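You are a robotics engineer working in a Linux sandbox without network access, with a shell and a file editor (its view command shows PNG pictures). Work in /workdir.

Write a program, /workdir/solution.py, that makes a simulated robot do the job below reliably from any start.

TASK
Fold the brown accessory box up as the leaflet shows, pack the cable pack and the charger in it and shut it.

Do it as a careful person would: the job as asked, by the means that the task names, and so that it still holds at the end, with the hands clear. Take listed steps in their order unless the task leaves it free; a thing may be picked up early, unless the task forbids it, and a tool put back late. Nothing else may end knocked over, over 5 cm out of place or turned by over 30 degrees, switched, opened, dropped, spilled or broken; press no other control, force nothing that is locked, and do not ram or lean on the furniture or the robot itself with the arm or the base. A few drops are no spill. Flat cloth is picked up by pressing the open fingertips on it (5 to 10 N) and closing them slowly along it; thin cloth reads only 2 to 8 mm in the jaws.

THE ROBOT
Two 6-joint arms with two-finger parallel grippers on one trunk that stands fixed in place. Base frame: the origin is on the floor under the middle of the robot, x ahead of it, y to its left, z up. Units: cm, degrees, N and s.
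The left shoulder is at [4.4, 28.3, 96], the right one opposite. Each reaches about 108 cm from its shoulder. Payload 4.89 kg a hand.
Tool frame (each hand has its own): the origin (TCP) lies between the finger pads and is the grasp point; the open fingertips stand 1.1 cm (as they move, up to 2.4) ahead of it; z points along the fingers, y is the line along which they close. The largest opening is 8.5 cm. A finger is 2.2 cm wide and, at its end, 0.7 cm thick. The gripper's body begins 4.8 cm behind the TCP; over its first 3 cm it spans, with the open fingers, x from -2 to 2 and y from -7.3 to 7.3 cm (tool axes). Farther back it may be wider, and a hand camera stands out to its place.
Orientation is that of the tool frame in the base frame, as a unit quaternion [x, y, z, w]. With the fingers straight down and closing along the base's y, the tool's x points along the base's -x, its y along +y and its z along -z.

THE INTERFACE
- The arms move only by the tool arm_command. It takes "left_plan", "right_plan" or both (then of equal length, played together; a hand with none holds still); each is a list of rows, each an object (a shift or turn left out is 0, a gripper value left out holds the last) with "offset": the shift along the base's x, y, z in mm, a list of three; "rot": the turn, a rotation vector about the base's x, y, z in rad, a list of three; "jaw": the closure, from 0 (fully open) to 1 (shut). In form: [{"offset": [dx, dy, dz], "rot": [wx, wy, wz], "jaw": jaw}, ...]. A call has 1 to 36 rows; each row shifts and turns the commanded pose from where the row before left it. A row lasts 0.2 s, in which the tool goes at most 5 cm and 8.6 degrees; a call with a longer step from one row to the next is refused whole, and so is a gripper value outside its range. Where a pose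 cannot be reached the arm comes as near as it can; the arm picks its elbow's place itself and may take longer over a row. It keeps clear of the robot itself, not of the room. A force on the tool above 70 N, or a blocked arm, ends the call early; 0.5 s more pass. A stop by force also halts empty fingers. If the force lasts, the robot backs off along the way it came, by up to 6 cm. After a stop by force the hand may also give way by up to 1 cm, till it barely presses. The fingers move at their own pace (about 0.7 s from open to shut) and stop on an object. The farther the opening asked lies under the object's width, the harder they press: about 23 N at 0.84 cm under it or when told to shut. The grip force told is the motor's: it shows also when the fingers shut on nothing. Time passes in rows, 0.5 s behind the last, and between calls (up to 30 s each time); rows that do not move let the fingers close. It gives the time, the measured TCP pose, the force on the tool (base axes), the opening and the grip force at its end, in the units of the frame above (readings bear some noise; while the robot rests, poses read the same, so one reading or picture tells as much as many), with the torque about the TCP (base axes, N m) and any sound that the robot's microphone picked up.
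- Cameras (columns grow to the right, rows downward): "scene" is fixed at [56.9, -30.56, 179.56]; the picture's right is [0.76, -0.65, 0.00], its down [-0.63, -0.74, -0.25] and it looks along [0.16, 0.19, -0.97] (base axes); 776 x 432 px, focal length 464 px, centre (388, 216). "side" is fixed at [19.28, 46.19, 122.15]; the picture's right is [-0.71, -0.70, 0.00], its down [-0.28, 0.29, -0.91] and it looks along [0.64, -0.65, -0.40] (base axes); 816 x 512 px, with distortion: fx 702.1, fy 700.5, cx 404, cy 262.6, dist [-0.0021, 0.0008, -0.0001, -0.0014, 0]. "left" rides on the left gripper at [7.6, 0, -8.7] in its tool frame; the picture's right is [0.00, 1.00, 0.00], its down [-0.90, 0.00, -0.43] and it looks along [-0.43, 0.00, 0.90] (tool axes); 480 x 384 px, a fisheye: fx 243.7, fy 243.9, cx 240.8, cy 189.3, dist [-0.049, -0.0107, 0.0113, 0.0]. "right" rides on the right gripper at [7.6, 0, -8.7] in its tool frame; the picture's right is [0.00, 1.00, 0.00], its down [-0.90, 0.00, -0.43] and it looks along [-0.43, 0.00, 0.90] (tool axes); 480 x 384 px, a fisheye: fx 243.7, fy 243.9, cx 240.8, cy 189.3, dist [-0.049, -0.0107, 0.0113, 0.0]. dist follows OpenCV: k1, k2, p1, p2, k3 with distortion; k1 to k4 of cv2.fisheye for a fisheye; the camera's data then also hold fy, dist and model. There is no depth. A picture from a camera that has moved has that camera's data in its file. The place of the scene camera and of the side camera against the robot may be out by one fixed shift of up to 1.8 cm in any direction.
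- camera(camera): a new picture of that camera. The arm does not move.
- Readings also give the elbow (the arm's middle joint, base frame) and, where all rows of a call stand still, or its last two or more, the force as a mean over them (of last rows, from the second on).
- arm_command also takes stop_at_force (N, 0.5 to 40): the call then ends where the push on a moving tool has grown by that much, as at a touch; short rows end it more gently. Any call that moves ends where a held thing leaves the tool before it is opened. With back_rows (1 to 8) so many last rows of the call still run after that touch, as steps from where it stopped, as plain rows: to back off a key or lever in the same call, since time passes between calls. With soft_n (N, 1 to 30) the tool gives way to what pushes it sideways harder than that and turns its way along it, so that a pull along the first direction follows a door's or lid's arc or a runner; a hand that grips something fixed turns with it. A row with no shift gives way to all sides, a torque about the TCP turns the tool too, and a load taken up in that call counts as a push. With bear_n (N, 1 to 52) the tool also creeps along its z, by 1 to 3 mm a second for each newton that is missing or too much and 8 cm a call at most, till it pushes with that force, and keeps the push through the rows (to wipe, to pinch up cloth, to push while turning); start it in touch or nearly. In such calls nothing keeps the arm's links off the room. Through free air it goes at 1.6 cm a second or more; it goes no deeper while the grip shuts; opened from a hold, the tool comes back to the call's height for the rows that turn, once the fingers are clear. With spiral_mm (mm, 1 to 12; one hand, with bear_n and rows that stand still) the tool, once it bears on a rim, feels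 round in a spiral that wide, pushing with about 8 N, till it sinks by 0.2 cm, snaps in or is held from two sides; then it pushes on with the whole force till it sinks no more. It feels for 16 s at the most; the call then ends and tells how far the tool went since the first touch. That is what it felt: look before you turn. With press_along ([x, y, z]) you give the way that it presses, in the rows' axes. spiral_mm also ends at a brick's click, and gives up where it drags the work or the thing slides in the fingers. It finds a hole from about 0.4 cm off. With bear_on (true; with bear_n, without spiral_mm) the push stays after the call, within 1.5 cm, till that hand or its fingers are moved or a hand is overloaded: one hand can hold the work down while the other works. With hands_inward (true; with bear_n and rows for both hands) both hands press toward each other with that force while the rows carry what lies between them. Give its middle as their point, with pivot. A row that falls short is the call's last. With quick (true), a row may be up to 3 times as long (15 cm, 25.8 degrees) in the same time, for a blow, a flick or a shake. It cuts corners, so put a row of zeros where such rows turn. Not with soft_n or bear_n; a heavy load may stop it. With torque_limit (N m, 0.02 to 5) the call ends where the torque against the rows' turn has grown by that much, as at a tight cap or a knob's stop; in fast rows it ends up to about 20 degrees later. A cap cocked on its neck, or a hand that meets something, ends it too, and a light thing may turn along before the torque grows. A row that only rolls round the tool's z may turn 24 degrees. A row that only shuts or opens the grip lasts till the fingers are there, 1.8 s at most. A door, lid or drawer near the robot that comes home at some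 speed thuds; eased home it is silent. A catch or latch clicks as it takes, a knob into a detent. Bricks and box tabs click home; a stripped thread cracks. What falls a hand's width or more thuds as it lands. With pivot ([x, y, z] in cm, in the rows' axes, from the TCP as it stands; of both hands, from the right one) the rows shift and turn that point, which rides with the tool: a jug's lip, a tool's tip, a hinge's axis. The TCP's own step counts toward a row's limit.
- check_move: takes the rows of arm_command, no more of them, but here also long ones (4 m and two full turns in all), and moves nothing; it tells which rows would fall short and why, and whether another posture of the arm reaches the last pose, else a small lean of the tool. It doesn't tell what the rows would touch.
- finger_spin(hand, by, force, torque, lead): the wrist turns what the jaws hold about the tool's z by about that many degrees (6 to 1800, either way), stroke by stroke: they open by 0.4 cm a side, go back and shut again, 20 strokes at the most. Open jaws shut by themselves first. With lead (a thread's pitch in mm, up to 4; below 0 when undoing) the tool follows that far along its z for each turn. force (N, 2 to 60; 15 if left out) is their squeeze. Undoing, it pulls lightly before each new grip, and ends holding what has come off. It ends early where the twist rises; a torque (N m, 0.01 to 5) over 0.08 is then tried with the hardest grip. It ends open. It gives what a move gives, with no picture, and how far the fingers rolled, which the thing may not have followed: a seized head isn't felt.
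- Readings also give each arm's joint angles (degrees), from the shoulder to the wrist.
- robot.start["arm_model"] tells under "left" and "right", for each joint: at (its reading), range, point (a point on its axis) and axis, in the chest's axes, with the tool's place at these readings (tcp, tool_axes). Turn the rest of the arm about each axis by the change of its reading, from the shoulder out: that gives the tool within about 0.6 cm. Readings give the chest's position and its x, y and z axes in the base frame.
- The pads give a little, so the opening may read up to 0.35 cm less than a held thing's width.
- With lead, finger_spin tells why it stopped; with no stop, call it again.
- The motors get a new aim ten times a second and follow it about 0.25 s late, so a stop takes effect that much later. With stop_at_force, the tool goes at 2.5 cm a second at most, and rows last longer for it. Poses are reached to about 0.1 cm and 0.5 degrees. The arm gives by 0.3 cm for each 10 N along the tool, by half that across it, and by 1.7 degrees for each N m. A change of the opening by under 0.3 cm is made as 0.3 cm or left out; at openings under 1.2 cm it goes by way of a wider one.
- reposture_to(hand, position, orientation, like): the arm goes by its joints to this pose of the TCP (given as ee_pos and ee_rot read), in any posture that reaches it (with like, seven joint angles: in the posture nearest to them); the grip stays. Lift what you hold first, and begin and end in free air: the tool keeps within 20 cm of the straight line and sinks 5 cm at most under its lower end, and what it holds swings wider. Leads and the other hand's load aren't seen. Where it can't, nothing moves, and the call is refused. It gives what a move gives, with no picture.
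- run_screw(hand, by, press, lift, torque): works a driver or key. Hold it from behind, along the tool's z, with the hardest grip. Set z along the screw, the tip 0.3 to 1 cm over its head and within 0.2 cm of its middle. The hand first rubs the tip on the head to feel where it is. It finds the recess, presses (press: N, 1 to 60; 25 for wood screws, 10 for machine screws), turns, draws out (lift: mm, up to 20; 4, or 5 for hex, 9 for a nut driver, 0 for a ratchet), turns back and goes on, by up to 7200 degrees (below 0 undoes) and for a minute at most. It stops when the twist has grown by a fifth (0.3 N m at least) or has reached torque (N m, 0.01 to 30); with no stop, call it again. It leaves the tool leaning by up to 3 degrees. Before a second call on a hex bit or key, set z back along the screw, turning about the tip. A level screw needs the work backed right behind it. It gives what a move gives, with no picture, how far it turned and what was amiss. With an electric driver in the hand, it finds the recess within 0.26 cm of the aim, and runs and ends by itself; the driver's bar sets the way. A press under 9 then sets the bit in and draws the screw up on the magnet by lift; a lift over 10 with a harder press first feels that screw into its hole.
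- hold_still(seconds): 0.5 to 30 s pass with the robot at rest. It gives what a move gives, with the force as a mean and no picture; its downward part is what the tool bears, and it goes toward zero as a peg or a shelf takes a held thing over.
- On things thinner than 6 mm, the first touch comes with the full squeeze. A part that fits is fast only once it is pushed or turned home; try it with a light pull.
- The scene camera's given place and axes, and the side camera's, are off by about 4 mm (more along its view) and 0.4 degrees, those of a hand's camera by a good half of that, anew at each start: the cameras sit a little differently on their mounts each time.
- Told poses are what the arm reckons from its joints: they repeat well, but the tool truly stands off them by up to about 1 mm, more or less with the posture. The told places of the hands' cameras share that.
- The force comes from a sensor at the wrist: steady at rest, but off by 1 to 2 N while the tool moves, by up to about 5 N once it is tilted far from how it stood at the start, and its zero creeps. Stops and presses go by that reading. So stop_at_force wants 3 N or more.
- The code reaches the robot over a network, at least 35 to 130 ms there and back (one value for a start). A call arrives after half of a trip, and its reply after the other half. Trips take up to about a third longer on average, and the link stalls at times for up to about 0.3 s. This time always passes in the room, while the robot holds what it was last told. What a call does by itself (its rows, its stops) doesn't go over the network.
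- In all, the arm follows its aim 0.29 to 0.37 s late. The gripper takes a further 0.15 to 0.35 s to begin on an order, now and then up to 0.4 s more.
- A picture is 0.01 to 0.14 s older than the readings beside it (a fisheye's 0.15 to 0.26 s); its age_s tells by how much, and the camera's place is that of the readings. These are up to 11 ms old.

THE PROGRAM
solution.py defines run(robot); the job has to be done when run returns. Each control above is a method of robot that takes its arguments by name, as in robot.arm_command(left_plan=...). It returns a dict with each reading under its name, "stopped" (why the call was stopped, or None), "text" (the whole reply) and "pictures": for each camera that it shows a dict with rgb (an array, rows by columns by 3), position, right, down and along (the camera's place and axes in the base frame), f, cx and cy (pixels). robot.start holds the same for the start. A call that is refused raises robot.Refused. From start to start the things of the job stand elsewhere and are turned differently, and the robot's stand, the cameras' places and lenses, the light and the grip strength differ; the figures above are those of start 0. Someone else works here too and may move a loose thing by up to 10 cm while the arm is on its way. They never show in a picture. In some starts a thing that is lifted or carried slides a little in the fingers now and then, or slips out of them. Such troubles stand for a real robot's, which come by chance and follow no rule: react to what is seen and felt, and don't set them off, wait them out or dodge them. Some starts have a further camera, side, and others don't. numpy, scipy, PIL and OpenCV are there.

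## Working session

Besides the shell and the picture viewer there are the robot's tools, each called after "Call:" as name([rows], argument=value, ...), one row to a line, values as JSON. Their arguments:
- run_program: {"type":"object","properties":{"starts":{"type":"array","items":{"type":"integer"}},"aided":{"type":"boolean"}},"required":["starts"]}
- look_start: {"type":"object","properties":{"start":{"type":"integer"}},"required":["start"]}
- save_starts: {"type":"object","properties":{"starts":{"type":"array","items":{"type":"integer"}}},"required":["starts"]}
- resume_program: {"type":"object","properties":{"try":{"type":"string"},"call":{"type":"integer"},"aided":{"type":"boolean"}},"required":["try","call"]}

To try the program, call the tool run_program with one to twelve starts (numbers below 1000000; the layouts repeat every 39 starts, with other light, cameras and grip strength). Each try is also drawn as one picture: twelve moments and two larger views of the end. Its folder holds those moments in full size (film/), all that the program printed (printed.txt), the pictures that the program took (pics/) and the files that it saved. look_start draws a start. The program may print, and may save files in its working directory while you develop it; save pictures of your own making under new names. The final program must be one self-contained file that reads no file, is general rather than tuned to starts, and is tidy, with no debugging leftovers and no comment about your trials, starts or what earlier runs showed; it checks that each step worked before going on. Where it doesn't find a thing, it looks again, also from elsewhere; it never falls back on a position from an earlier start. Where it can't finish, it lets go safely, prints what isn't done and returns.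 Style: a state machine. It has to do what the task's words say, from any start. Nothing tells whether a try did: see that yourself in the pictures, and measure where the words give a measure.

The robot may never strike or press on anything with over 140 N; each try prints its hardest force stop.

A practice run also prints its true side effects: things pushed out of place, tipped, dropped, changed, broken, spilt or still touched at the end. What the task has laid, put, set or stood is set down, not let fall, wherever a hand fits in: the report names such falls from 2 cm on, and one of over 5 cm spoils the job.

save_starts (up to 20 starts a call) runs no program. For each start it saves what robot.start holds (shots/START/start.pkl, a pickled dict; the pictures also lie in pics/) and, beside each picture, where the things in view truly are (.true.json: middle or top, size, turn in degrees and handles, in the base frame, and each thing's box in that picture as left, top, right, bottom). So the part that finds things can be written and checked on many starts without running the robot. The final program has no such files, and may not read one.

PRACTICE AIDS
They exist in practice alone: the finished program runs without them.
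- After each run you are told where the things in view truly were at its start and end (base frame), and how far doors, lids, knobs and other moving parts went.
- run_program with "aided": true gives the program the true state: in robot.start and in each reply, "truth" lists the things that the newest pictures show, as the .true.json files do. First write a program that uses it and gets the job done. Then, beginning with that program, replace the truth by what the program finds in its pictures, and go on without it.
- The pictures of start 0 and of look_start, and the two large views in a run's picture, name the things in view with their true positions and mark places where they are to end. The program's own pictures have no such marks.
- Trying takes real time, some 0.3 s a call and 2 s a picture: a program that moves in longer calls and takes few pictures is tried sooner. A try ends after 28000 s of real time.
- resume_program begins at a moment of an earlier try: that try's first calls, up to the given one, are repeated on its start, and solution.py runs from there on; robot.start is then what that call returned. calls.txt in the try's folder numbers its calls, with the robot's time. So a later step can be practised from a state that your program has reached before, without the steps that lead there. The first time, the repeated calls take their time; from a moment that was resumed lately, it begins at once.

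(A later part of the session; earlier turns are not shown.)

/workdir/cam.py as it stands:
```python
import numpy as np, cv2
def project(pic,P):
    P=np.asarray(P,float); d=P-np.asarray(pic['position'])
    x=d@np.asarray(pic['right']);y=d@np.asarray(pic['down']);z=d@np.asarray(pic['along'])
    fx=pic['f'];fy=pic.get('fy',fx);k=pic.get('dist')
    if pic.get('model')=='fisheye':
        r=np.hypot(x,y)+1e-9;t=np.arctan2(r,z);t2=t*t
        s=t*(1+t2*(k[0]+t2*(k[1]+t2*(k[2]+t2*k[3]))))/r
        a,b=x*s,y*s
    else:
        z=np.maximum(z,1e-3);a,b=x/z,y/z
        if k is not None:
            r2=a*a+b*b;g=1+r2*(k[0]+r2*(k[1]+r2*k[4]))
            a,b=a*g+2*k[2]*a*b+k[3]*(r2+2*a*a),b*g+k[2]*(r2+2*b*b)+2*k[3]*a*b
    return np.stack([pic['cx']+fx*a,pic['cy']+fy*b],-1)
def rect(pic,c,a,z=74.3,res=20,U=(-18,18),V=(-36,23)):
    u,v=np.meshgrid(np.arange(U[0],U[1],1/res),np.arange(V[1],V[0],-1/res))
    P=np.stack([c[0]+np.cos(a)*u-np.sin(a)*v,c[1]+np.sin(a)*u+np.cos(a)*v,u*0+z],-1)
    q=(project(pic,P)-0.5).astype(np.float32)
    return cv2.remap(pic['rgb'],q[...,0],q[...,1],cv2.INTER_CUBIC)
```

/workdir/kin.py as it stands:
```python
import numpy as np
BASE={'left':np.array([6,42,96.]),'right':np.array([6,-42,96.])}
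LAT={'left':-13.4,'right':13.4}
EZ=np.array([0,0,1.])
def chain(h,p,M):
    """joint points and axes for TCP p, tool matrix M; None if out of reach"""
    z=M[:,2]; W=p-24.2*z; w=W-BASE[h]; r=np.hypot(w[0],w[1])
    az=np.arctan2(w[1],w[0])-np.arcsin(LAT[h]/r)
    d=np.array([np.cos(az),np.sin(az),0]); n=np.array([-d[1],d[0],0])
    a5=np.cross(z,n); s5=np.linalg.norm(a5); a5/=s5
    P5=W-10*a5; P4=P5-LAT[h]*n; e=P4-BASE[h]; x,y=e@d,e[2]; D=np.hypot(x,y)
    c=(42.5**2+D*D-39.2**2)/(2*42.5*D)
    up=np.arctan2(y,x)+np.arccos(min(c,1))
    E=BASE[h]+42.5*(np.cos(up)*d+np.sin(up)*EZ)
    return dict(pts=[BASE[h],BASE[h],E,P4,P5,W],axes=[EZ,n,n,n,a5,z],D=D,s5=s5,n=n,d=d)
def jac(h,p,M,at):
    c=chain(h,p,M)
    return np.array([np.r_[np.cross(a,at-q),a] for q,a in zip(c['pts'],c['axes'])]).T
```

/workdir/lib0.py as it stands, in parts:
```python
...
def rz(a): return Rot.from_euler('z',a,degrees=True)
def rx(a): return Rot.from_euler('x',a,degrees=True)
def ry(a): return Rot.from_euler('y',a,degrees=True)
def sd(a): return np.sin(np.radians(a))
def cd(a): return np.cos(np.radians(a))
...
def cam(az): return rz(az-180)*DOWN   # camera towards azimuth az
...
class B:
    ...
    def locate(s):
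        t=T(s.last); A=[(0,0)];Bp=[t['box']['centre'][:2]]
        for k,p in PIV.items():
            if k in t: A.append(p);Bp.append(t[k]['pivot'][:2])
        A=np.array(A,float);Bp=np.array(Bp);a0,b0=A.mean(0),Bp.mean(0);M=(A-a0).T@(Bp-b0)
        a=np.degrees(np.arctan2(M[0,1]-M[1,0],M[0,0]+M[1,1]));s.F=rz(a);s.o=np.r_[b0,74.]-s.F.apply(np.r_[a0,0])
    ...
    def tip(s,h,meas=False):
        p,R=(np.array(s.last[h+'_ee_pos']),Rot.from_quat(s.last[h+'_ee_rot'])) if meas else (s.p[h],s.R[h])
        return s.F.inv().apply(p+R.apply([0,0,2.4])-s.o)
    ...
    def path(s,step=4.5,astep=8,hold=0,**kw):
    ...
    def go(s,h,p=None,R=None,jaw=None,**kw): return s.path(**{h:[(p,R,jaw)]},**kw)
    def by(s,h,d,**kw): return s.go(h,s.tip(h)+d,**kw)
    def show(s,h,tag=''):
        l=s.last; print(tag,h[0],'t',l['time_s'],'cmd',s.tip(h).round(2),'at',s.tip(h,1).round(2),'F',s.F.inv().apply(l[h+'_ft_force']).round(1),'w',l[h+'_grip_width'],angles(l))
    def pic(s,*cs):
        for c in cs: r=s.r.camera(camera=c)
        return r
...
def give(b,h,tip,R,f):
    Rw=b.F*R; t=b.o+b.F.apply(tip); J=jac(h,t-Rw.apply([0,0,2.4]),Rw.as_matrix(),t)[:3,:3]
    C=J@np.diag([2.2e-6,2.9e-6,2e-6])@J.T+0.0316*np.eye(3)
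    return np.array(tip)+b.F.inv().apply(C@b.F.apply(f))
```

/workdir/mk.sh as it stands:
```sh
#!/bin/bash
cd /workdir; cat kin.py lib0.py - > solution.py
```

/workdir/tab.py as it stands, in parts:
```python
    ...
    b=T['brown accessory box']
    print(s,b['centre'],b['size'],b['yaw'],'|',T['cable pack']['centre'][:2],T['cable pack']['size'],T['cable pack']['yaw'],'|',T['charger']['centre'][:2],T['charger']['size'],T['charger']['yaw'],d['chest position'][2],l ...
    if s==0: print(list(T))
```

Call:
run_program(starts=[32], aided=true)

```text
start 32: the program ran to its end; ended at 40 s after 25 calls; force stops 0; side effects: ab box is still touched; picture: runs/006_start32/film.png
truly, at the start (base frame, cm): brown accessory box middle [72.2, -2.2, 74.1], turned -173.0 degrees; cable pack middle [65.1, 30.9, 75.0], turned 96.0 degrees; brown accessory box inside top [72.2, -2.3, 74.3], turned -173.0 degrees; charger middle [81.3, 21.9, 75.1], turned -127.0 degrees; brown accessory box right back ear middle [60.8, -14.4, 74.1], turned to 0.0 degrees (shut 90.0, open 0.0); brown accessory box right lid wing middle [63.2, -24.9, 74.1], turned to 0.0 degrees (shut 90.0, open 0.0); brown accessory box right side middle [59.5, -3.7, 74.1], turned to 0.0 degrees (shut 90.0, open 0.0); brown accessory box back wall middle [73.5, -12.9, 74.1], turned to -0.0 degrees (shut 90.0, open 0.0); brown accessory box lid middle [74.8, -23.1, 74.1], turned to 0.0 degrees (shut 90.0, open 0.0); brown accessory box right front ear middle [58.2, 6.9, 74.1], turned to -0.0 degrees (shut 90.0, open 0.0); brown accessory box inner wall middle [70.1, 14.5, 74.1], turned to -0.0 degrees (shut 90.0, open 0.0); brown accessory box lid flap middle [76.0, -32.9, 74.1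], turned to 0.0 degrees (shut 90.0, open 0.0); brown accessory box wall top middle [70.5, 11.6, 74.1], turned to -0.0 degrees (shut 90.0, open 0.0); brown accessory box front wall middle [70.8, 8.6, 74.1], turned to -0.0 degrees (shut 90.0, open 0.0); brown accessory box left back ear middle [86.2, -11.3, 74.1], turned to 0.0 degrees (shut 90.0, open 0.0); brown accessory box left lid wing middle [86.5, -22.0, 74.1], turned to 0.0 degrees (shut 90.0, open 0.0)
truly, at the end (base frame, cm): brown accessory box middle [72.2, -2.2, 74.1], turned -173.0 degrees; cable pack middle [65.1, 30.9, 75.0], turned 96.0 degrees; brown accessory box inside top [72.2, -2.3, 74.3], turned -173.0 degrees; charger middle [81.3, 21.9, 75.1], turned -127.0 degrees; brown accessory box right side middle [59.5, -3.7, 74.1], turned to 0.0 degrees (shut 90.0, open 0.0); brown accessory box front wall middle [70.9, 8.6, 74.1], turned to 0.0 degrees (shut 90.0, open 0.0); brown accessory box wall top middle [70.5, 11.6, 74.2], turned to -0.0 degrees (shut 90.0, open 0.0); brown accessory box right front ear middle [58.2, 6.9, 74.2], turned to 0.0 degrees (shut 90.0, open 0.0); brown accessory box left side middle [84.9, -0.6, 74.1], turned to 0.0 degrees (shut 90.0, open 0.0); brown accessory box left front ear middle [83.6, 10.1, 74.1], turned to 0.0 degrees (shut 90.0, open 0.0); brown accessory box inner wall middle [70.1, 14.5, 74.2], turned to -0.0 degrees (shut 90.0, open 0.0); brown accessory box right back ear middle [60.8, -14.4, 74.2], turned to 0.0 degrees (shut 90.0, open 0.0); brown accessory box back wall middle [73.5, -12.9, 74.1], turned to 0.0 degrees (shut 90.0, open 0.0); brown accessory box left back ear middle [86.2, -11.3, 74.1], turned to 0.0 degrees (shut 90.0, open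 0.0); brown accessory box right lid wing middle [63.2, -24.9, 74.1], turned to -0.0 degrees (shut 90.0, open 0.0); brown accessory box lid middle [74.8, -23.1, 74.1], turned to -0.0 degrees (shut 90.0, open 0.0)
truly, parts that move: brown accessory box right back ear turns from 90 (shut) to 0 (open) degrees: 0 at the start, 0 to 0 on the way, 0 at the end; brown accessory box right lid wing turns from 90 (shut) to 0 (open) degrees: 0 at the start, 0 to 0 on the way, -0 at the end; brown accessory box right side turns from 90 (shut) to 0 (open) degrees: 0 at the start, 0 to 8.3 on the way, 0 at the end; brown accessory box back wall turns from 90 (shut) to 0 (open) degrees: -0 at the start, -0 to -0 on the way, 0 at the end; brown accessory box lid turns from 90 (shut) to 0 (open) degrees: 0 at the start, 0 to 0 on the way, -0 at the end; brown accessory box right front ear turns from 90 (shut) to 0 (open) degrees: -0 at the start, -0 to -0 on the way, 0 at the end; brown accessory box inner wall turns from 90 (shut) to 0 (open) degrees: -0 at the start, -0 to -0 on the way, -0 at the end; brown accessory box lid flap turns from 90 (shut) to 0 (open) degrees: 0 at the start, 0 to 0 on the way, 0 at the end
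 l t 6.5 cmd [ 2.82  4.08 -0.56] at [2.94 4.   0.57] F [-1.1  0.2 22.6] w 0.0 ([72.2, -2.2, 74.1], -173.0, 0) 
 r t 8.8 cmd [-16.6    2.     0.05] at [-16.67   2.07   0.06] F [-0.3 -0.1 -0.6] w 0.0 ([72.2, -2.2, 74.1], -173.0, 0) 
 r t 10.1 cmd [-16.16   1.98   0.11] at [-16.55   2.06   0.1 ] F [-8.9 -0.6  1.4] w 0.0 ([72.2, -2.2, 74.1], -173.0, 0) 
2 r t 11.6 cmd [-16.15   1.99   0.31] at [-16.54   2.06   0.2 ] F [-7.8 -0.1 -0.8] w 0.0 ([72.2, -2.2, 74.1], -173.0, 0) rs=1.2
4 r t 13.1 cmd [-16.15   1.99   0.48] at [-16.54   2.06   0.32] F [-7.6  0.2 -0.8] w 0.0 ([72.2, -2.2, 74.1], -173.0, 0) rs=2.4
7 r t 14.6 cmd [-16.14   1.98   0.74] at [-16.51   2.06   0.64] F [-6.7  0.1 -1.4] w 0.0 ([72.2, -2.2, 74.1], -173.0, 0) rs=6
10 r t 16.2 cmd [-16.11   1.98   0.99] at [-16.46   2.04   0.85] F [-8.4 -0.3 -1.9] w 0.0 ([72.2, -2.2, 74.1], -173.0, 0) rs=8.3
14 r t 17.7 cmd [-16.05   1.98   1.32] at [-16.11   2.01   1.29] F [-0.4  0.5 -0.4] w 0.0 ([72.2, -2.2, 74.1], -173.0, 0) 
18 r t 19.2 cmd [-15.96   1.98   1.65] at [-16.     2.06   1.63] F [-0.1  0.  -1.2] w 0.0 ([72.2, -2.2, 74.1], -173.0, 0) 
24 r t 20.8 cmd [-15.97   1.99   2.18] at [-16.06   2.04   2.19] F [ 0.2  0.7 -0.6] w 0.0 ([72.2, -2.2, 74.1], -173.0, 0) 
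30 r t 22.3 cmd [-15.74   1.99   2.66] at [-15.78   2.05   2.69] F [ 0.3 -0.2  0. ] w 0.0 ([72.2, -2.2, 74.1], -173.0, 0) 
40 r t 23.8 cmd [-15.24   1.99   3.39] at [-15.24   2.09   3.41] F [ 0.3 -0.2 -0.6] w 0.0 ([72.2, -2.2, 74.1], -173.0, 0) 
50 r t 25.4 cmd [-14.63   1.98   4.03] at [-14.65   2.     4.05] F [ 0.2  0.2 -0.4] w 0.0 ([72.2, -2.2, 74.1], -173.0, 0) 
down r t 27.1 cmd [-15.13   1.98   3.23] at [-15.19   2.     3.22] F [0.6 0.5 0.8] w 0.0 ([72.2, -2.2, 74.1], -173.0, 0) 
down r t 28.6 cmd [-15.63   1.98   2.43] at [-15.64   2.03   2.44] F [ 0.4 -0.2  0.3] w 0.0 ([72.2, -2.2, 74.1], -173.0, 0) 
down r t 30.2 cmd [-16.13   1.98   1.63] at [-16.2    2.05   1.67] F [ 0.6 -0.5  0.4] w 0.0 ([72.2, -2.2, 74.1], -173.0, 0) 
down r t 31.7 cmd [-16.63   1.98   0.83] at [-16.69   2.02   0.85] F [0.  0.3 0. ] w 0.0 ([72.2, -2.2, 74.1], -173.0, 0) 
rel r t 33.2 cmd [-18.63   1.98   0.83] at [-18.71   2.04   0.82] F [ 0.2 -0.   0.2] w 0.0 ([72.2, -2.2, 74.1], -173.0, 0) 
rel r t 40.1 cmd [-18.63   1.98   0.83] at [-18.71   2.04   0.81] F [ 0.9 -0.  -0.1] w 0.0 ([72.2, -2.2, 74.1], -173.0, 0)
```

```bash
cd /workdir; cat >> lib0.py <<'E'
def J(w): return 1-w/8.5
def tipz(w): return np.sqrt(5.75**2-(3.7-(8.5-w)/2)**2)-3.33
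def put(pt,at,R): return np.array(at,float)-R.apply(np.array(pt)-[0,0,2.4])
E
./mk.sh <<'E'
def run(robot):
    b=B(robot); b.locate()
    RL=rx(-15)*ry(15)*cam(90);RR=rz(3)*cam(180)
    b.path(left=[([5,4,12],RL,1)],right=[([-18,2,12],RR,J(2))])
    b.path(left=[([5,4,2],)],right=[([-18,2,1.5],)])
    b.go(L,[5,4,.85]);b.go(L,give(b,L,[5,4,.8],RL,[0,0,-22]),hold=2); b.show(L)
    c1=[-1.1,-1.7,2.4];c2=[-1.1,1.7,2.4]
    def edge(a,v): return np.array([-10.15-5.32*cd(a)-.15*sd(a),v,.15+5.32*sd(a)-.15*cd(a)])
    b.go(R_,put(c1,edge(0,0)+[-.5,0,0],RR)); b.go(R_,put(c1,edge(0,0),RR),hold=2); b.show(R_)
    def st(pt,at,R,f,tag):
        b.go(R_,give(b,R_,put(pt,at,R),R,f),R,hold=3); b.show(R_,tag)
    st(c1,edge(0,0),RR,[10,0,-1],0)
    st(c1,edge(3,0),rx(-4)*RR,[10,0,.5],3)
    st(c1,edge(6,0),rx(-8)*RR,[10,0,1],6)
    st(c1,edge(6,0),rx(-8)*cam(180),[10,0,1],6)
    R2=rz(-3)*rx(-8)*cam(180); c2=[-1.1,1.7,2.0]
    for a in (6,10,14,18,24,30,40,50):
        st(c2,edge(a,3.4),R2,[9,0,1 if a<35 else -2],a)
    b.pic('side','right')
    for a in (45,40,35,30,25,20,15):
        st(c2,edge(a,3.4),R2,[2,0,0],a)
    b.by(R_,[-2,0,0],hold=3); b.show(R_,'rel')
    b.go(R_,hold=30); b.show(R_,'rel')
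E
```

```text
(no output)
```

Call:
run_program(starts=[32], aided=true)

```text
start 32: the program ran to its end; ended at 47 s after 29 calls; force stops 0; side effects: ab box is still touched; picture: runs/007_start32/film.png
truly, at the start (base frame, cm): brown accessory box middle [72.2, -2.2, 74.1], turned -173.0 degrees; cable pack middle [65.1, 30.9, 75.0], turned 96.0 degrees; brown accessory box inside top [72.2, -2.3, 74.3], turned -173.0 degrees; charger middle [81.3, 21.9, 75.1], turned -127.0 degrees; brown accessory box right back ear middle [60.8, -14.4, 74.1], turned to 0.0 degrees (shut 90.0, open 0.0); brown accessory box right lid wing middle [63.2, -24.9, 74.1], turned to 0.0 degrees (shut 90.0, open 0.0); brown accessory box right side middle [59.5, -3.7, 74.1], turned to 0.0 degrees (shut 90.0, open 0.0); brown accessory box back wall middle [73.5, -12.9, 74.1], turned to -0.0 degrees (shut 90.0, open 0.0); brown accessory box lid middle [74.8, -23.1, 74.1], turned to 0.0 degrees (shut 90.0, open 0.0); brown accessory box right front ear middle [58.2, 6.9, 74.1], turned to -0.0 degrees (shut 90.0, open 0.0); brown accessory box inner wall middle [70.1, 14.5, 74.1], turned to -0.0 degrees (shut 90.0, open 0.0); brown accessory box lid flap middle [76.0, -32.9, 74.1], turned to 0.0 degrees (shut 90.0, open 0.0); brown accessory box wall top middle [70.5, 11.6, 74.1], turned to -0.0 degrees (shut 90.0, open 0.0); brown accessory box front wall middle [70.8, 8.6, 74.1], turned to -0.0 degrees (shut 90.0, open 0.0); brown accessory box left back ear middle [86.2, -11.3, 74.1], turned to 0.0 degrees (shut 90.0, open 0.0); brown accessory box left lid wing middle [86.5, -22.0, 74.1], turned to 0.0 degrees (shut 90.0, open 0.0)
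truly, at the end (base frame, cm): brown accessory box middle [72.2, -2.2, 74.1], turned -173.0 degrees; cable pack middle [65.1, 30.9, 75.0], turned 96.0 degrees; brown accessory box inside top [72.2, -2.3, 74.3], turned -173.0 degrees; charger middle [81.3, 21.9, 75.1], turned -127.0 degrees; brown accessory box right side middle [59.7, -3.7, 75.1], turned to 20.3 degrees (shut 90.0, open 0.0); brown accessory box front wall middle [70.9, 8.6, 74.1], turned to 0.0 degrees (shut 90.0, open 0.0); brown accessory box left side middle [84.9, -0.6, 74.1], turned to 0.0 degrees (shut 90.0, open 0.0); brown accessory box left front ear middle [83.6, 10.1, 74.2], turned to 0.0 degrees (shut 90.0, open 0.0); brown accessory box right front ear middle [58.3, 6.9, 75.1], turned to 0.0 degrees (shut 90.0, open 0.0); brown accessory box wall top middle [70.5, 11.6, 74.2], turned to -0.0 degrees (shut 90.0, open 0.0); brown accessory box inner wall middle [70.1, 14.5, 74.2], turned to -0.0 degrees (shut 90.0, open 0.0); brown accessory box right back ear middle [61.0, -14.4, 75.1], turned to 0.0 degrees (shut 90.0, open 0.0); brown accessory box back wall middle [73.6, -12.9, 74.1], turned to 0.0 degrees (shut 90.0, open 0.0); brown accessory box left back ear middle [86.3, -11.2, 74.2], turned to 0.0 degrees (shut 90.0, open 0.0); brown accessory box right lid wing middle [63.2, -24.9, 74.2], turned to -0.0 degrees (shut 90.0, open 0.0); brown accessory box lid middle [74.8, -23.1, 74.1], turned to -0.0 degrees (shut 90.0, open 0.0)
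truly, parts that move: brown accessory box right back ear turns from 90 (shut) to 0 (open) degrees: 0 at the start, 0 to 0 on the way, 0 at the end; brown accessory box right lid wing turns from 90 (shut) to 0 (open) degrees: 0 at the start, 0 to 0 on the way, -0 at the end; brown accessory box right side turns from 90 (shut) to 0 (open) degrees: 0 at the start, 0 to 49.1 on the way, 20.3 at the end; brown accessory box back wall turns from 90 (shut) to 0 (open) degrees: -0 at the start, -0 to -0 on the way, 0 at the end; brown accessory box lid turns from 90 (shut) to 0 (open) degrees: 0 at the start, 0 to 0 on the way, -0 at the end; brown accessory box right front ear turns from 90 (shut) to 0 (open) degrees: -0 at the start, -0 to -0 on the way, 0 at the end; brown accessory box inner wall turns from 90 (shut) to 0 (open) degrees: -0 at the start, -0 to -0 on the way, -0 at the end; brown accessory box lid flap turns from 90 (shut) to 0 (open) degrees: 0 at the start, 0 to 0 on the way, 0 at the end
.1], -173.0, 0) rs=1.9
6 r t 13.6 cmd [-16.23   1.61   0.45] at [-16.57   1.65   0.27] F [-6.5 -0.1 -1.1] w 1.98 ([72.2, -2.2, 74.1], -173.0, 0) rs=4.4
6 r t 15.1 cmd [-16.15   1.67   0.44] at [-16.52   1.7    0.25] F [-7.6  0.  -0.6] w 1.98 ([72.2, -2.2, 74.1], -173.0, 0) rs=4.1
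6 r t 16.7 cmd [-16.28   1.71   0.51] at [-16.57   1.78   0.36] F [-5.   0.4 -1.7] w 1.98 ([72.2, -2.2, 74.1], -173.0, 0) rs=5.5
10 r t 18.2 cmd [-16.24   1.71   0.88] at [-16.51   1.75   0.72] F [-7.5  0.  -2.1] w 1.98 ([72.2, -2.2, 74.1], -173.0, 0) rs=9.4
14 r t 19.7 cmd [-16.17   1.71   1.24] at [-16.48   1.74   1.03] F [-6.5 -0.8 -3. ] w 1.98 ([72.2, -2.2, 74.2], -173.0, 0) rs=12.9
18 r t 21.2 cmd [-16.08   1.71   1.6 ] at [-16.41   1.73   1.32] F [-5.8  0.3 -3.4] w 1.98 ([72.2, -2.2, 74.2], -173.0, 0) rs=16.1
24 r t 22.8 cmd [-15.89   1.71   2.13] at [-16.23   1.77   1.92] F [-6.5 -0.3 -2.4] w 1.98 ([72.2, -2.2, 74.1], -173.0, 0) rs=22.7
30 r t 24.3 cmd [-15.66   1.71   2.63] at [-15.98   1.75   2.45] F [-5.3 -0.2 -1.9] w 1.98 ([72.2, -2.2, 74.1], -173.0, 0) rs=29
40 r t 25.8 cmd [-15.17   1.7    3.26] at [-15.49   1.76   3.21] F [-6.7 -1.6  0. ] w 1.94 ([72.2, -2.2, 74.1], -173.0, 0) rs=38.9
50 r t 27.3 cmd [-14.53   1.7    3.94] at [-14.85   1.76   3.9 ] F [-6.2 -0.2  1. ] w 1.98 ([72.2, -2.2, 74.1], -173.0, 0) rs=49.1
45 r t 29.1 cmd [-15.13   1.72   3.66] at [-15.23   1.73   3.62] F [-2.4  0.5 -1.4] w 1.98 ([72.2, -2.2, 74.1], -173.0, 0) rs=43.6
40 r t 30.6 cmd [-15.43   1.72   3.31] at [-15.52   1.78   3.32] F [-1.4 -0.8 -0.7] w 1.98 ([72.2, -2.2, 74.1], -173.0, 0) rs=38.9
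35 r t 32.1 cmd [-15.7    1.72   2.93] at [-15.8    1.76   2.91] F [-1.8  0.4 -0.7] w 1.98 ([72.2, -2.2, 74.1], -173.0, 0) rs=33.6
30 r t 33.7 cmd [-15.94   1.72   2.53] at [-15.99   1.76   2.53] F [-1.9  0.6  1. ] w 1.98 ([72.2, -2.2, 74.1], -173.0, 0) rs=29
25 r t 35.2 cmd [-16.14   1.72   2.12] at [-16.2    1.74   2.11] F [-0.9  0.1  0.9] w 1.98 ([72.2, -2.2, 74.1], -173.0, 0) rs=23.8
20 r t 36.7 cmd [-16.31   1.72   1.68] at [-16.32   1.79   1.68] F [ 0.4 -0.3  0.8] w 1.98 ([72.2, -2.2, 74.1], -173.0, 0) rs=20.3
15 r t 38.3 cmd [-16.44   1.72   1.24] at [-16.53   1.76   1.22] F [0.6 0.  0.4] w 1.98 ([72.2, -2.2, 74.1], -173.0, 0) rs=20.3
rel r t 39.8 cmd [-18.44   1.72   1.24] at [-18.44   1.72   1.23] F [ 0.8 -0.2 -0.1] w 1.98 ([72.2, -2.2, 74.1], -173.0, 0) rs=20.3
rel r t 46.7 cmd [-18.44   1.72   1.24] at [-18.44   1.72   1.23] F [ 0.9 -0.3 -0.3] w 1.98 ([72.2, -2.2, 74.1], -173.0, 0) rs=20.3
```

```bash
cd /workdir; ./mk.sh <<'E'
def run(robot):
    b=B(robot); b.locate()
    c=[-1.1,0,2.4]
    def face(a,r): return np.array([-10.15-r*cd(a)-.15*sd(a),0,.15+r*sd(a)-.15*cd(a)])
    def pose(a):
        lean=np.interp(a,[70,100],[25,10]); R=ry(-lean)*cam(180)
        if a<65: 
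            m=np.interp(a,[20,45,65],[.6,.6,1.3]); return (put([-1.1,0,2.4-m],face(a,5.32)+[.15,0,0],R),R)
        return (put(c,face(a,4),R),R)
    p,R=pose(20); b.go(R_,p+[-1,0,0.2],R)
    cur=20
    for top in (70,90,110,130,150):
        b.path(right=[pose(a) for a in range(cur,top+1,5)],hold=3); b.show(R_,top)
        if top==110: b.pic('side','left','right')
        b.path(right=[pose(top-10)],hold=3); b.show(R_,top-10)
        cur=top-50
        b.path(right=[pose(a) for a in range(top-15,cur-1,-5)],hold=3); b.show(R_,cur)
    b.go(R_,hold=35); b.show(R_,'rel')
    b.last=robot.hold_still(seconds=30); b.show(R_,'rel')
E
```

```text
(no output)
```

Call:
resume_program(try="runs/007_start32", call=29, aided=true)

```text
start 32: the program ran to its end; ended at 130 s after 21 calls; force stops 0; side effects: ab box is still touched; ab box right side is still touched; picture: runs/008_start32/film.png
truly, at the start (base frame, cm): brown accessory box middle [72.2, -2.2, 74.1], turned -173.0 degrees; cable pack middle [65.1, 30.9, 75.0], turned 96.0 degrees; brown accessory box inside top [72.2, -2.3, 74.3], turned -173.0 degrees; charger middle [81.3, 21.9, 75.1], turned -127.0 degrees; brown accessory box right back ear middle [60.8, -14.4, 74.1], turned to 0.0 degrees (shut 90.0, open 0.0); brown accessory box right lid wing middle [63.2, -24.9, 74.1], turned to 0.0 degrees (shut 90.0, open 0.0); brown accessory box right side middle [59.5, -3.7, 74.1], turned to 0.0 degrees (shut 90.0, open 0.0); brown accessory box back wall middle [73.5, -12.9, 74.1], turned to -0.0 degrees (shut 90.0, open 0.0); brown accessory box lid middle [74.8, -23.1, 74.1], turned to 0.0 degrees (shut 90.0, open 0.0); brown accessory box right front ear middle [58.2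, 6.9, 74.1], turned to -0.0 degrees (shut 90.0, open 0.0); brown accessory box inner wall middle [70.1, 14.5, 74.1], turned to -0.0 degrees (shut 90.0, open 0.0); brown accessory box lid flap middle [76.0, -32.9, 74.1], turned to 0.0 degrees (shut 90.0, open 0.0); brown accessory box wall top middle [70.5, 11.6, 74.1], turned to -0.0 degrees (shut 90.0, open 0.0); brown accessory box front wall middle [70.8, 8.6, 74.1], turned to -0.0 degrees (shut 90.0, open 0.0); brown accessory box left back ear middle [86.2, -11.3, 74.1], turned to 0.0 degrees (shut 90.0, open 0.0); brown accessory box left lid wing middle [86.5, -22.0, 74.1], turned to 0.0 degrees (shut 90.0, open 0.0)
truly, at the end (base frame, cm): brown accessory box middle [72.2, -2.2, 74.1], turned -173.0 degrees; cable pack middle [65.1, 30.9, 75.0], turned 96.0 degrees; brown accessory box inside top [72.3, -2.3, 74.3], turned -173.0 degrees; charger middle [81.3, 21.9, 75.1], turned -127.0 degrees; brown accessory box right side middle [62.5, -3.4, 76.8], turned to 98.0 degrees (shut 90.0, open 0.0); brown accessory box front wall middle [70.9, 8.6, 74.1], turned to 0.0 degrees (shut 90.0, open 0.0); brown accessory box left side middle [85.0, -0.5, 74.1], turned to 0.0 degrees (shut 90.0, open 0.0); brown accessory box left front ear middle [83.6, 10.1, 74.1], turned to 0.0 degrees (shut 90.0, open 0.0); brown accessory box wall top middle [70.5, 11.5, 74.2], turned to -0.0 degrees (shut 90.0, open 0.0); brown accessory box right front ear middle [60.9, 7.2, 76.8], turned to -5.7 degrees (shut 90.0, open 0.0); brown accessory box right back ear middle [63.6, -14.1, 76.8], turned to -5.7 degrees (shut 90.0, open 0.0); brown accessory box inner wall middle [70.1, 14.5, 74.2], turned to -0.0 degrees (shut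 90.0, open 0.0); brown accessory box back wall middle [73.6, -12.9, 74.1], turned to 0.0 degrees (shut 90.0, open 0.0); brown accessory box left back ear middle [86.3, -11.2, 74.1], turned to 0.0 degrees (shut 90.0, open 0.0); brown accessory box right lid wing middle [63.3, -24.9, 74.2], turned to 0.0 degrees (shut 90.0, open 0.0); brown accessory box lid middle [74.9, -23.1, 74.1], turned to -0.0 degrees (shut 90.0, open 0.0)
truly, parts that move: brown accessory box right back ear turns from 90 (shut) to 0 (open) degrees: 0 at the start, -19 to 0 on the way, -5.7 at the end; brown accessory box right lid wing turns from 90 (shut) to 0 (open) degrees: 0 at the start, 0 to 0 on the way, 0 at the end; brown accessory box right side turns from 90 (shut) to 0 (open) degrees: 0 at the start, 0 to 143.5 on the way, 98 at the end; brown accessory box back wall turns from 90 (shut) to 0 (open) degrees: -0 at the start, -0 to -0 on the way, 0 at the end; brown accessory box lid turns from 90 (shut) to 0 (open) degrees: 0 at the start, 0 to 0 on the way, -0 at the end; brown accessory box right front ear turns from 90 (shut) to 0 (open) degrees: -0 at the start, -19 to -0 on the way, -5.7 at the end; brown accessory box inner wall turns from 90 (shut) to 0 (open) degrees: -0 at the start, -0 to -0 on the way, -0 at the end; brown accessory box lid flap turns from 90 (shut) to 0 (open) degrees: 0 at the start, 0 to 0 on the way, 0 at the end
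70 r t 51.8 cmd [-12.66   0.     3.39] at [-12.89   0.05   3.4 ] F [-4.7  0.4 -1.3] w 1.98 ([72.2, -2.2, 74.1], -173.0, 0) rs=66.4
60 r t 53.3 cmd [-13.31  -0.     3.2 ] at [-13.34   0.03   3.15] F [-0.7  1.4 -3.7] w 1.98 ([72.2, -2.2, 74.1], -173.0, 0) rs=60.5
20 r t 56.3 cmd [-15.79  -0.     0.82] at [-15.82   0.04   0.84] F [-0.2  0.4 -0.4] w 1.98 ([72.2, -2.2, 74.1], -173.0, 0) rs=32.1
90 r t 60.6 cmd [-11.36   0.     3.87] at [-11.58   0.06   3.81] F [-3.2  0.3 -2.1] w 1.98 ([72.2, -2.2, 74.1], -173.0, 0) rs=86.5
80 r t 62.1 cmd [-12.03   0.     3.69] at [-12.15  -0.01   3.7 ] F [-1.9  1.2 -0.3] w 2.01 ([72.2, -2.2, 74.1], -173.0, 0) rs=77.8
40 r t 65.1 cmd [-14.92  -0.     2.45] at [-14.97  -0.02   2.48] F [ 0.4  0.1 -0.3] w 1.98 ([72.2, -2.2, 74.1], -173.0, 0) rs=43.4
110 r t 69.4 cmd [-10.01  -0.     3.77] at [-10.17   0.01   3.77] F [-4.4  0.3  0. ] w 1.98 ([72.2, -2.2, 74.1], -173.0, 0) rs=107.1
100 r t 71.3 cmd [-10.69  -0.     3.92] at [-10.84  -0.01   3.89] F [-2.1 -1.  -0.8] w 1.98 ([72.2, -2.2, 74.1], -173.0, 0) rs=97.3
60 r t 74.2 cmd [-13.31  -0.     3.2 ] at [-13.38   0.     3.19] F [-0.3  0.  -1.2] w 1.98 ([72.2, -2.2, 74.1], -173.0, 0) rs=60.6
130 r t 78.5 cmd [-8.78  0.    3.12] at [-8.98  0.03  3.26] F [-2.8  0.   2.2] w 1.98 ([72.2, -2.2, 74.1], -173.0, 0) rs=126.1
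120 r t 80.0 cmd [-9.36  0.    3.5 ] at [-9.45  0.02  3.55] F [-1.8  1.3  0.2] w 1.98 ([72.2, -2.2, 74.1], -173.0, 0) rs=117.9
80 r t 83.0 cmd [-12.03   0.     3.69] at [-12.12   0.02   3.7 ] F [-1.1 -0.5 -0.1] w 1.98 ([72.2, -2.2, 74.1], -173.0, 0) rs=78
150 r t 87.3 cmd [-7.84  0.    2.09] at [-8.07  0.04  2.43] F [-8.4 -1.9  8.2] w 2.01 ([72.2, -2.2, 74.1], -173.0, 0) rbe=-19 rfe=-19 rs=143.5
140 r t 88.8 cmd [-8.27 -0.    2.65] at [-8.37  0.02  2.79] F [-1.4 -0.4  2.4] w 1.98 ([72.2, -2.2, 74.1], -173.0, 0) rbe=-8.6 rfe=-8.6 rs=137.4
100 r t 91.8 cmd [-10.69  -0.     3.92] at [-10.79  -0.01   3.94] F [-1.   0.  -0.8] w 1.98 ([72.2, -2.2, 74.1], -173.0, 0) rbe=-5.7 rfe=-5.7 rs=97.9
rel r t 99.7 cmd [-10.69  -0.     3.92] at [-10.78  -0.01   3.94] F [-1.1 -0.1 -0.3] w 1.98 ([72.2, -2.2, 74.1], -173.0, 0) rbe=-5.7 rfe=-5.7 rs=98
rel r t 130.3 cmd [-10.69  -0.     3.92] at [-10.78  -0.01   3.95] F [-1.  -0.3 -0.3] w 1.98 ([72.2, -2.2, 74.1], -173.0, 0) rbe=-5.7 rfe=-5.7 rs=98
```

```bash
cd /workdir; cat >> lib0.py <<'E'
class Panel:
    # hinge point h (u,v), push direction azimuth az, length r
    def __init__(s,b,hand,h,az,r): s.b=b;s.h=hand;s.o=np.r_[h,0.];s.G=rz(az);s.r=r
    def face(s,a,r,y=0): return s.o+s.G.apply([-r*cd(a)-.15*sd(a),y,.15+r*sd(a)-.15*cd(a)])
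    def wp(s,pt,at,R,f=(0,0,0)):
        R=s.G*R*cam(180); return (give(s.b,s.h,put(pt,at,R),R,s.G.apply(f)),R)
    def lift(s):
        b=s.b;c1=[-1.1,-1.7,2.4];c2=[-1.1,1.7,2.0]
        p,R=s.wp(c1,s.face(0,s.r+.6,-1.7),rz(3))
        b.go(s.h,p+[0,0,9],R,J(2)); b.go(s.h,p+[0,0,1]); b.go(s.h,p)
        W=[s.wp(c1,s.face(0,s.r,-1.7),rz(3)),s.wp(c1,s.face(0,s.r,-1.7),rz(3),[10,0,-1]),s.wp(c1,s.face(0,s.r,-1.7),rz(3),[10,0,-1]),
           s.wp(c1,s.face(3,s.r,-1.7),rx(-4)*rz(3),[10,0,.5]),s.wp(c1,s.face(6,s.r,-1.7),rx(-8)*rz(3),[10,0,1]),s.wp(c1,s.face(6,s.r,-1.7),rx(-8),[10,0,1])]
        W+=[s.wp(c2,s.face(a,s.r,1.7),rz(-3)*rx(-8),[9,0,1 if a<35 else -2]) for a in(6,10,14,18,24,30,40,50)]
        W+=[s.wp([-1.1,0,1.6],s.face(55,s.r),ry(-20),[6,0,-2]),s.wp([-1.1,0,1.2],s.face(65,s.r),ry(-25),[4,0,0])]
        b.path(**{s.h:W}); b.show(s.h,'lift')
    def push(s,a,r=None,f=3):
        lean=np.interp(a,[70,100,150,180],[25,10,10,-5])
        return s.wp([-1.1,0,2.4],s.face(a,r or s.r-1.2),ry(-lean),[f*sd(a),0,f*cd(a)])
    def fold(s,a0,a1,**k):
        s.b.path(**{s.h:[s.push(a,**k) for a in np.linspace(a0,a1,int(abs(a1-a0)/8)+2)]},hold=3); s.b.show(s.h,a1)
E
./mk.sh <<'E'
def run(robot):
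    b=B(robot); b.locate()
    b.by(R_,[-6,0,0],hold=3); b.show(R_,'rel')
    b.by(R_,[0,0,6]); b.by(L,[0,0,8])
    b.go(R_,[-18,-23,10])
    RL=rx(-25)*ry(10)*cam(90)
    b.p[L]=np.array(b.last['left_ee_pos'])
    b.go(L,[2,-18,3],RL); b.by(L,[0,0,-3],stop_at_force=4,step=.3); b.go(L,give(b,L,b.tip(L),RL,[0,0,-20]),hold=2); b.show(L)
    b.last=dict(b.last,truth=b.pic('scene')['truth'])
    w=Panel(b,R_,(-9.7,-23),0,4.55); w.lift()
    c=70
    for top in (100,140,160,175,175):
        w.fold(c,top); c=top/2-15; w.fold(top,c,f=0)
        if top==175: b.pic('side')
    w.fold(c,175,f=6); robot.hold_still(seconds=20); w.fold(175,130,f=0);w.fold(130,c,f=0)
    b.last=robot.hold_still(seconds=30); b.show(R_,'rel')
E
```

```text
(no output)
```

Call:
resume_program(try="runs/008_start32", call=50, aided=true)

```text
start 32: the program ran to its end; ended at 250 s after 29 calls; force stops 0; side effects: ab box lid is still touched; picture: runs/009_start32/film.png
truly, at the start (base frame, cm): brown accessory box middle [72.2, -2.2, 74.1], turned -173.0 degrees; cable pack middle [65.1, 30.9, 75.0], turned 96.0 degrees; brown accessory box inside top [72.2, -2.3, 74.3], turned -173.0 degrees; charger middle [81.3, 21.9, 75.1], turned -127.0 degrees; brown accessory box right back ear middle [60.8, -14.4, 74.1], turned to 0.0 degrees (shut 90.0, open 0.0); brown accessory box right lid wing middle [63.2, -24.9, 74.1], turned to 0.0 degrees (shut 90.0, open 0.0); brown accessory box right side middle [59.5, -3.7, 74.1], turned to 0.0 degrees (shut 90.0, open 0.0); brown accessory box back wall middle [73.5, -12.9, 74.1], turned to -0.0 degrees (shut 90.0, open 0.0); brown accessory box lid middle [74.8, -23.1, 74.1], turned to 0.0 degrees (shut 90.0, open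 0.0); brown accessory box right front ear middle [58.2, 6.9, 74.1], turned to -0.0 degrees (shut 90.0, open 0.0); brown accessory box inner wall middle [70.1, 14.5, 74.1], turned to -0.0 degrees (shut 90.0, open 0.0); brown accessory box lid flap middle [76.0, -32.9, 74.1], turned to 0.0 degrees (shut 90.0, open 0.0); brown accessory box wall top middle [70.5, 11.6, 74.1], turned to -0.0 degrees (shut 90.0, open 0.0); brown accessory box front wall middle [70.8, 8.6, 74.1], turned to -0.0 degrees (shut 90.0, open 0.0); brown accessory box left back ear middle [86.2, -11.3, 74.1], turned to 0.0 degrees (shut 90.0, open 0.0); brown accessory box left lid wing middle [86.5, -22.0, 74.1], turned to 0.0 degrees (shut 90.0, open 0.0)
truly, at the end (base frame, cm): brown accessory box middle [72.2, -2.2, 74.2], turned -173.0 degrees; cable pack middle [65.1, 30.9, 75.0], turned 96.0 degrees; brown accessory box inside top [72.3, -2.3, 74.3], turned -173.0 degrees; charger middle [81.3, 21.9, 75.1], turned -127.0 degrees; brown accessory box right lid wing middle [65.8, -24.6, 76.1], turned to 103.6 degrees (shut 90.0, open 0.0); brown accessory box lid middle [74.9, -23.1, 74.1], turned to 0.0 degrees (shut 90.0, open 0.0); brown accessory box back wall middle [73.6, -12.9, 74.1], turned to -0.0 degrees (shut 90.0, open 0.0); brown accessory box left lid wing middle [86.6, -22.0, 74.2], turned to 0.1 degrees (shut 90.0, open 0.0); brown accessory box left back ear middle [86.3, -11.2, 74.2], turned to -0.0 degrees (shut 90.0, open 0.0); brown accessory box right back ear middle [62.7, -14.2, 76.7], turned to -5.6 degrees (shut 90.0, open 0.0); brown accessory box lid flap middle [76.2, -32.9, 74.2], turned to 0.0 degrees (shut 90.0, open 0.0); brown accessory box left side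 middle [85.0, -0.5, 74.2], turned to 0.0 degrees (shut 90.0, open 0.0); brown accessory box right side middle [61.6, -3.5, 76.8], turned to 77.4 degrees (shut 90.0, open 0.0); brown accessory box front wall middle [70.9, 8.6, 74.2], turned to 0.0 degrees (shut 90.0, open 0.0); brown accessory box left front ear middle [83.6, 10.1, 74.1], turned to 0.0 degrees (shut 90.0, open 0.0); brown accessory box right front ear middle [60.0, 7.1, 76.7], turned to -5.7 degrees (shut 90.0, open 0.0)
truly, parts that move: brown accessory box right back ear turns from 90 (shut) to 0 (open) degrees: 0 at the start, -19 to 0 on the way, -5.6 at the end; brown accessory box right lid wing turns from 90 (shut) to 0 (open) degrees: 0 at the start, 0 to 172 on the way, 103.6 at the end; brown accessory box right side turns from 90 (shut) to 0 (open) degrees: 0 at the start, 0 to 143.5 on the way, 77.4 at the end; brown accessory box back wall turns from 90 (shut) to 0 (open) degrees: -0 at the start, -0 to -0 on the way, -0 at the end; brown accessory box lid turns from 90 (shut) to 0 (open) degrees: 0 at the start, 0 to 0 on the way, 0 at the end; brown accessory box right front ear turns from 90 (shut) to 0 (open) degrees: -0 at the start, -19 to -0 on the way, -5.7 at the end; brown accessory box inner wall turns from 90 (shut) to 0 (open) degrees: -0 at the start, -0 to -0 on the way, -0 at the end; brown accessory box lid flap turns from 90 (shut) to 0 (open) degrees: 0 at the start, 0 to 0 on the way, 0 at the end
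  0.78] F [ 0.3 -1.6 19.8] w 0.0 ([72.2, -2.2, 74.2], -173.0, 0) rbe=-5.7 rfe=-5.7 rs=77.4
lift r t 149.5 cmd [-12.09 -23.01   2.69] at [-12.24 -22.97   2.68] F [-4.7  1.  -0.4] w 1.98 ([72.2, -2.2, 74.2], -173.0, 0) rbe=-5.7 rfe=-5.7 rlw=65.3 rs=77.4
100 r t 151.8 cmd [-10.24 -23.     3.28] at [-10.36 -22.98   3.15] F [-4.5 -0.2 -1.4] w 1.98 ([72.2, -2.2, 74.2], -173.0, 0) rbe=-5.7 rfe=-5.7 rlw=99.8 rs=77.4
35.0 r t 155.2 cmd [-13.53 -23.     1.48] at [-13.5  -23.     1.46] F [-0.2  1.   0.1] w 1.98 ([72.2, -2.2, 74.2], -173.0, 0) rbe=-5.7 rfe=-5.7 rlw=51.3 rs=77.4
140 r t 159.5 cmd [ -8.26 -23.     2.14] at [ -8.3  -22.96   2.2 ] F [-3.6 -0.4  1.1] w 1.98 ([72.2, -2.2, 74.2], -173.0, 0) rbe=-5.7 rfe=-5.7 rlw=140.5 rs=77.4
55.0 r t 163.3 cmd [-12.74 -23.     2.34] at [-12.72 -22.99   2.31] F [ 0.   0.3 -0.8] w 1.98 ([72.2, -2.2, 74.2], -173.0, 0) rbe=-5.7 rfe=-5.7 rlw=74.1 rs=77.4
160 r t 167.6 cmd [ -7.68 -23.     1.22] at [ -7.61 -22.93   1.3 ] F [-2.3  0.3  2.8] w 1.98 ([72.2, -2.2, 74.2], -173.0, 0) rbe=-5.7 rfe=-5.7 rlw=160.9 rs=77.4
65.0 r t 171.5 cmd [-12.25 -23.     2.66] at [-12.24 -22.95   2.67] F [ 1.   0.1 -1.5] w 1.98 ([72.2, -2.2, 74.2], -173.0, 0) rbe=-5.7 rfe=-5.7 rlw=85.9 rs=77.4
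175 r t 175.9 cmd [ -7.49 -23.     0.51] at [ -7.5  -22.96   0.8 ] F [-3.9  0.7  7.4] w 1.98 ([72.2, -2.2, 74.2], -173.0, 0) rbe=-5.7 rfe=-5.7 rlw=172 rs=77.4
72.5 r t 180.0 cmd [-11.86 -23.     2.86] at [-11.85 -22.95   2.79] F [ 0.4  0.1 -0.3] w 1.98 ([72.2, -2.2, 74.2], -173.0, 0) rbe=-5.7 rfe=-5.7 rlw=95.3 rs=77.4
175 r t 184.3 cmd [ -7.49 -23.     0.51] at [ -7.58 -22.97   0.78] F [-3.9 -0.3  9.2] w 1.98 ([72.2, -2.2, 74.2], -173.0, 0) rbe=-5.7 rfe=-5.7 rlw=172 rs=77.4
72.5 r t 188.4 cmd [-11.86 -23.     2.86] at [-11.87 -22.97   2.83] F [ 0.3  0.1 -0.3] w 1.98 ([72.2, -2.2, 74.2], -173.0, 0) rbe=-5.7 rfe=-5.7 rlw=99.2 rs=77.4
175 r t 192.7 cmd [ -7.5  -23.     0.37] at [ -7.57 -23.     0.76] F [-4.8 -0.2 12.6] w 1.98 ([72.2, -2.2, 74.2], -173.0, 0) rbe=-5.7 rfe=-5.7 rlw=172 rs=77.4
130 r t 216.0 cmd [ -8.74 -23.     2.62] at [ -8.8  -23.01   2.55] F [-0.5  0.4 -0.2] w 1.98 ([72.2, -2.2, 74.2], -173.0, 0) rbe=-5.6 rfe=-5.7 rlw=129.7 rs=77.4
72.5 r t 219.1 cmd [-11.86 -23.     2.86] at [-11.92 -22.98   2.75] F [-0.  -1.  -1.2] w 1.98 ([72.2, -2.2, 74.2], -173.0, 0) rbe=-5.6 rfe=-5.7 rlw=103.6 rs=77.4
rel r t 249.7 cmd [-11.86 -23.     2.86] at [-11.92 -22.98   2.75] F [ 0.  -0.6 -0.8] w 1.98 ([72.2, -2.2, 74.2], -173.0, 0) rbe=-5.6 rfe=-5.7 rlw=103.6 rs=77.4
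```

```bash
cd /workdir; python - <<'E'
import sys; sys.path.insert(0,'/workdir')
import pickle,numpy as np,cv2
from cam import *
from PIL import Image
ims=[]
for s in range(39):
    d=pickle.load(open(f'/workdir/shots/{s}/start.pkl','rb'))
    im=rect(d['pictures']['scene'],(0,0),-np.pi/2,z=74,res=2,U=(-70,90),V=(30,140)).copy()
    im=np.clip(im*(110/np.median(im)),0,255).astype(np.uint8)
    for y in(42,-42): cv2.circle(im,((70-y)*2,(140-6)*2),90*2,(255,0,0),1)
    for x in(50,60,70): im[(140-x)*2,::4]=(0,255,0)
    im[::4,140]=(0,255,0)
    cv2.putText(im,str(s),(3,15),0,.6,(255,255,0),2)
    ims.append(im)
ims+= [ims[0]*0]*3
Image.fromarray(np.vstack([np.hstack(ims[i*6:i*6+6]) for i in range(7)])).save('/workdir/v/a.png')
E
```

```text
(no output)
```

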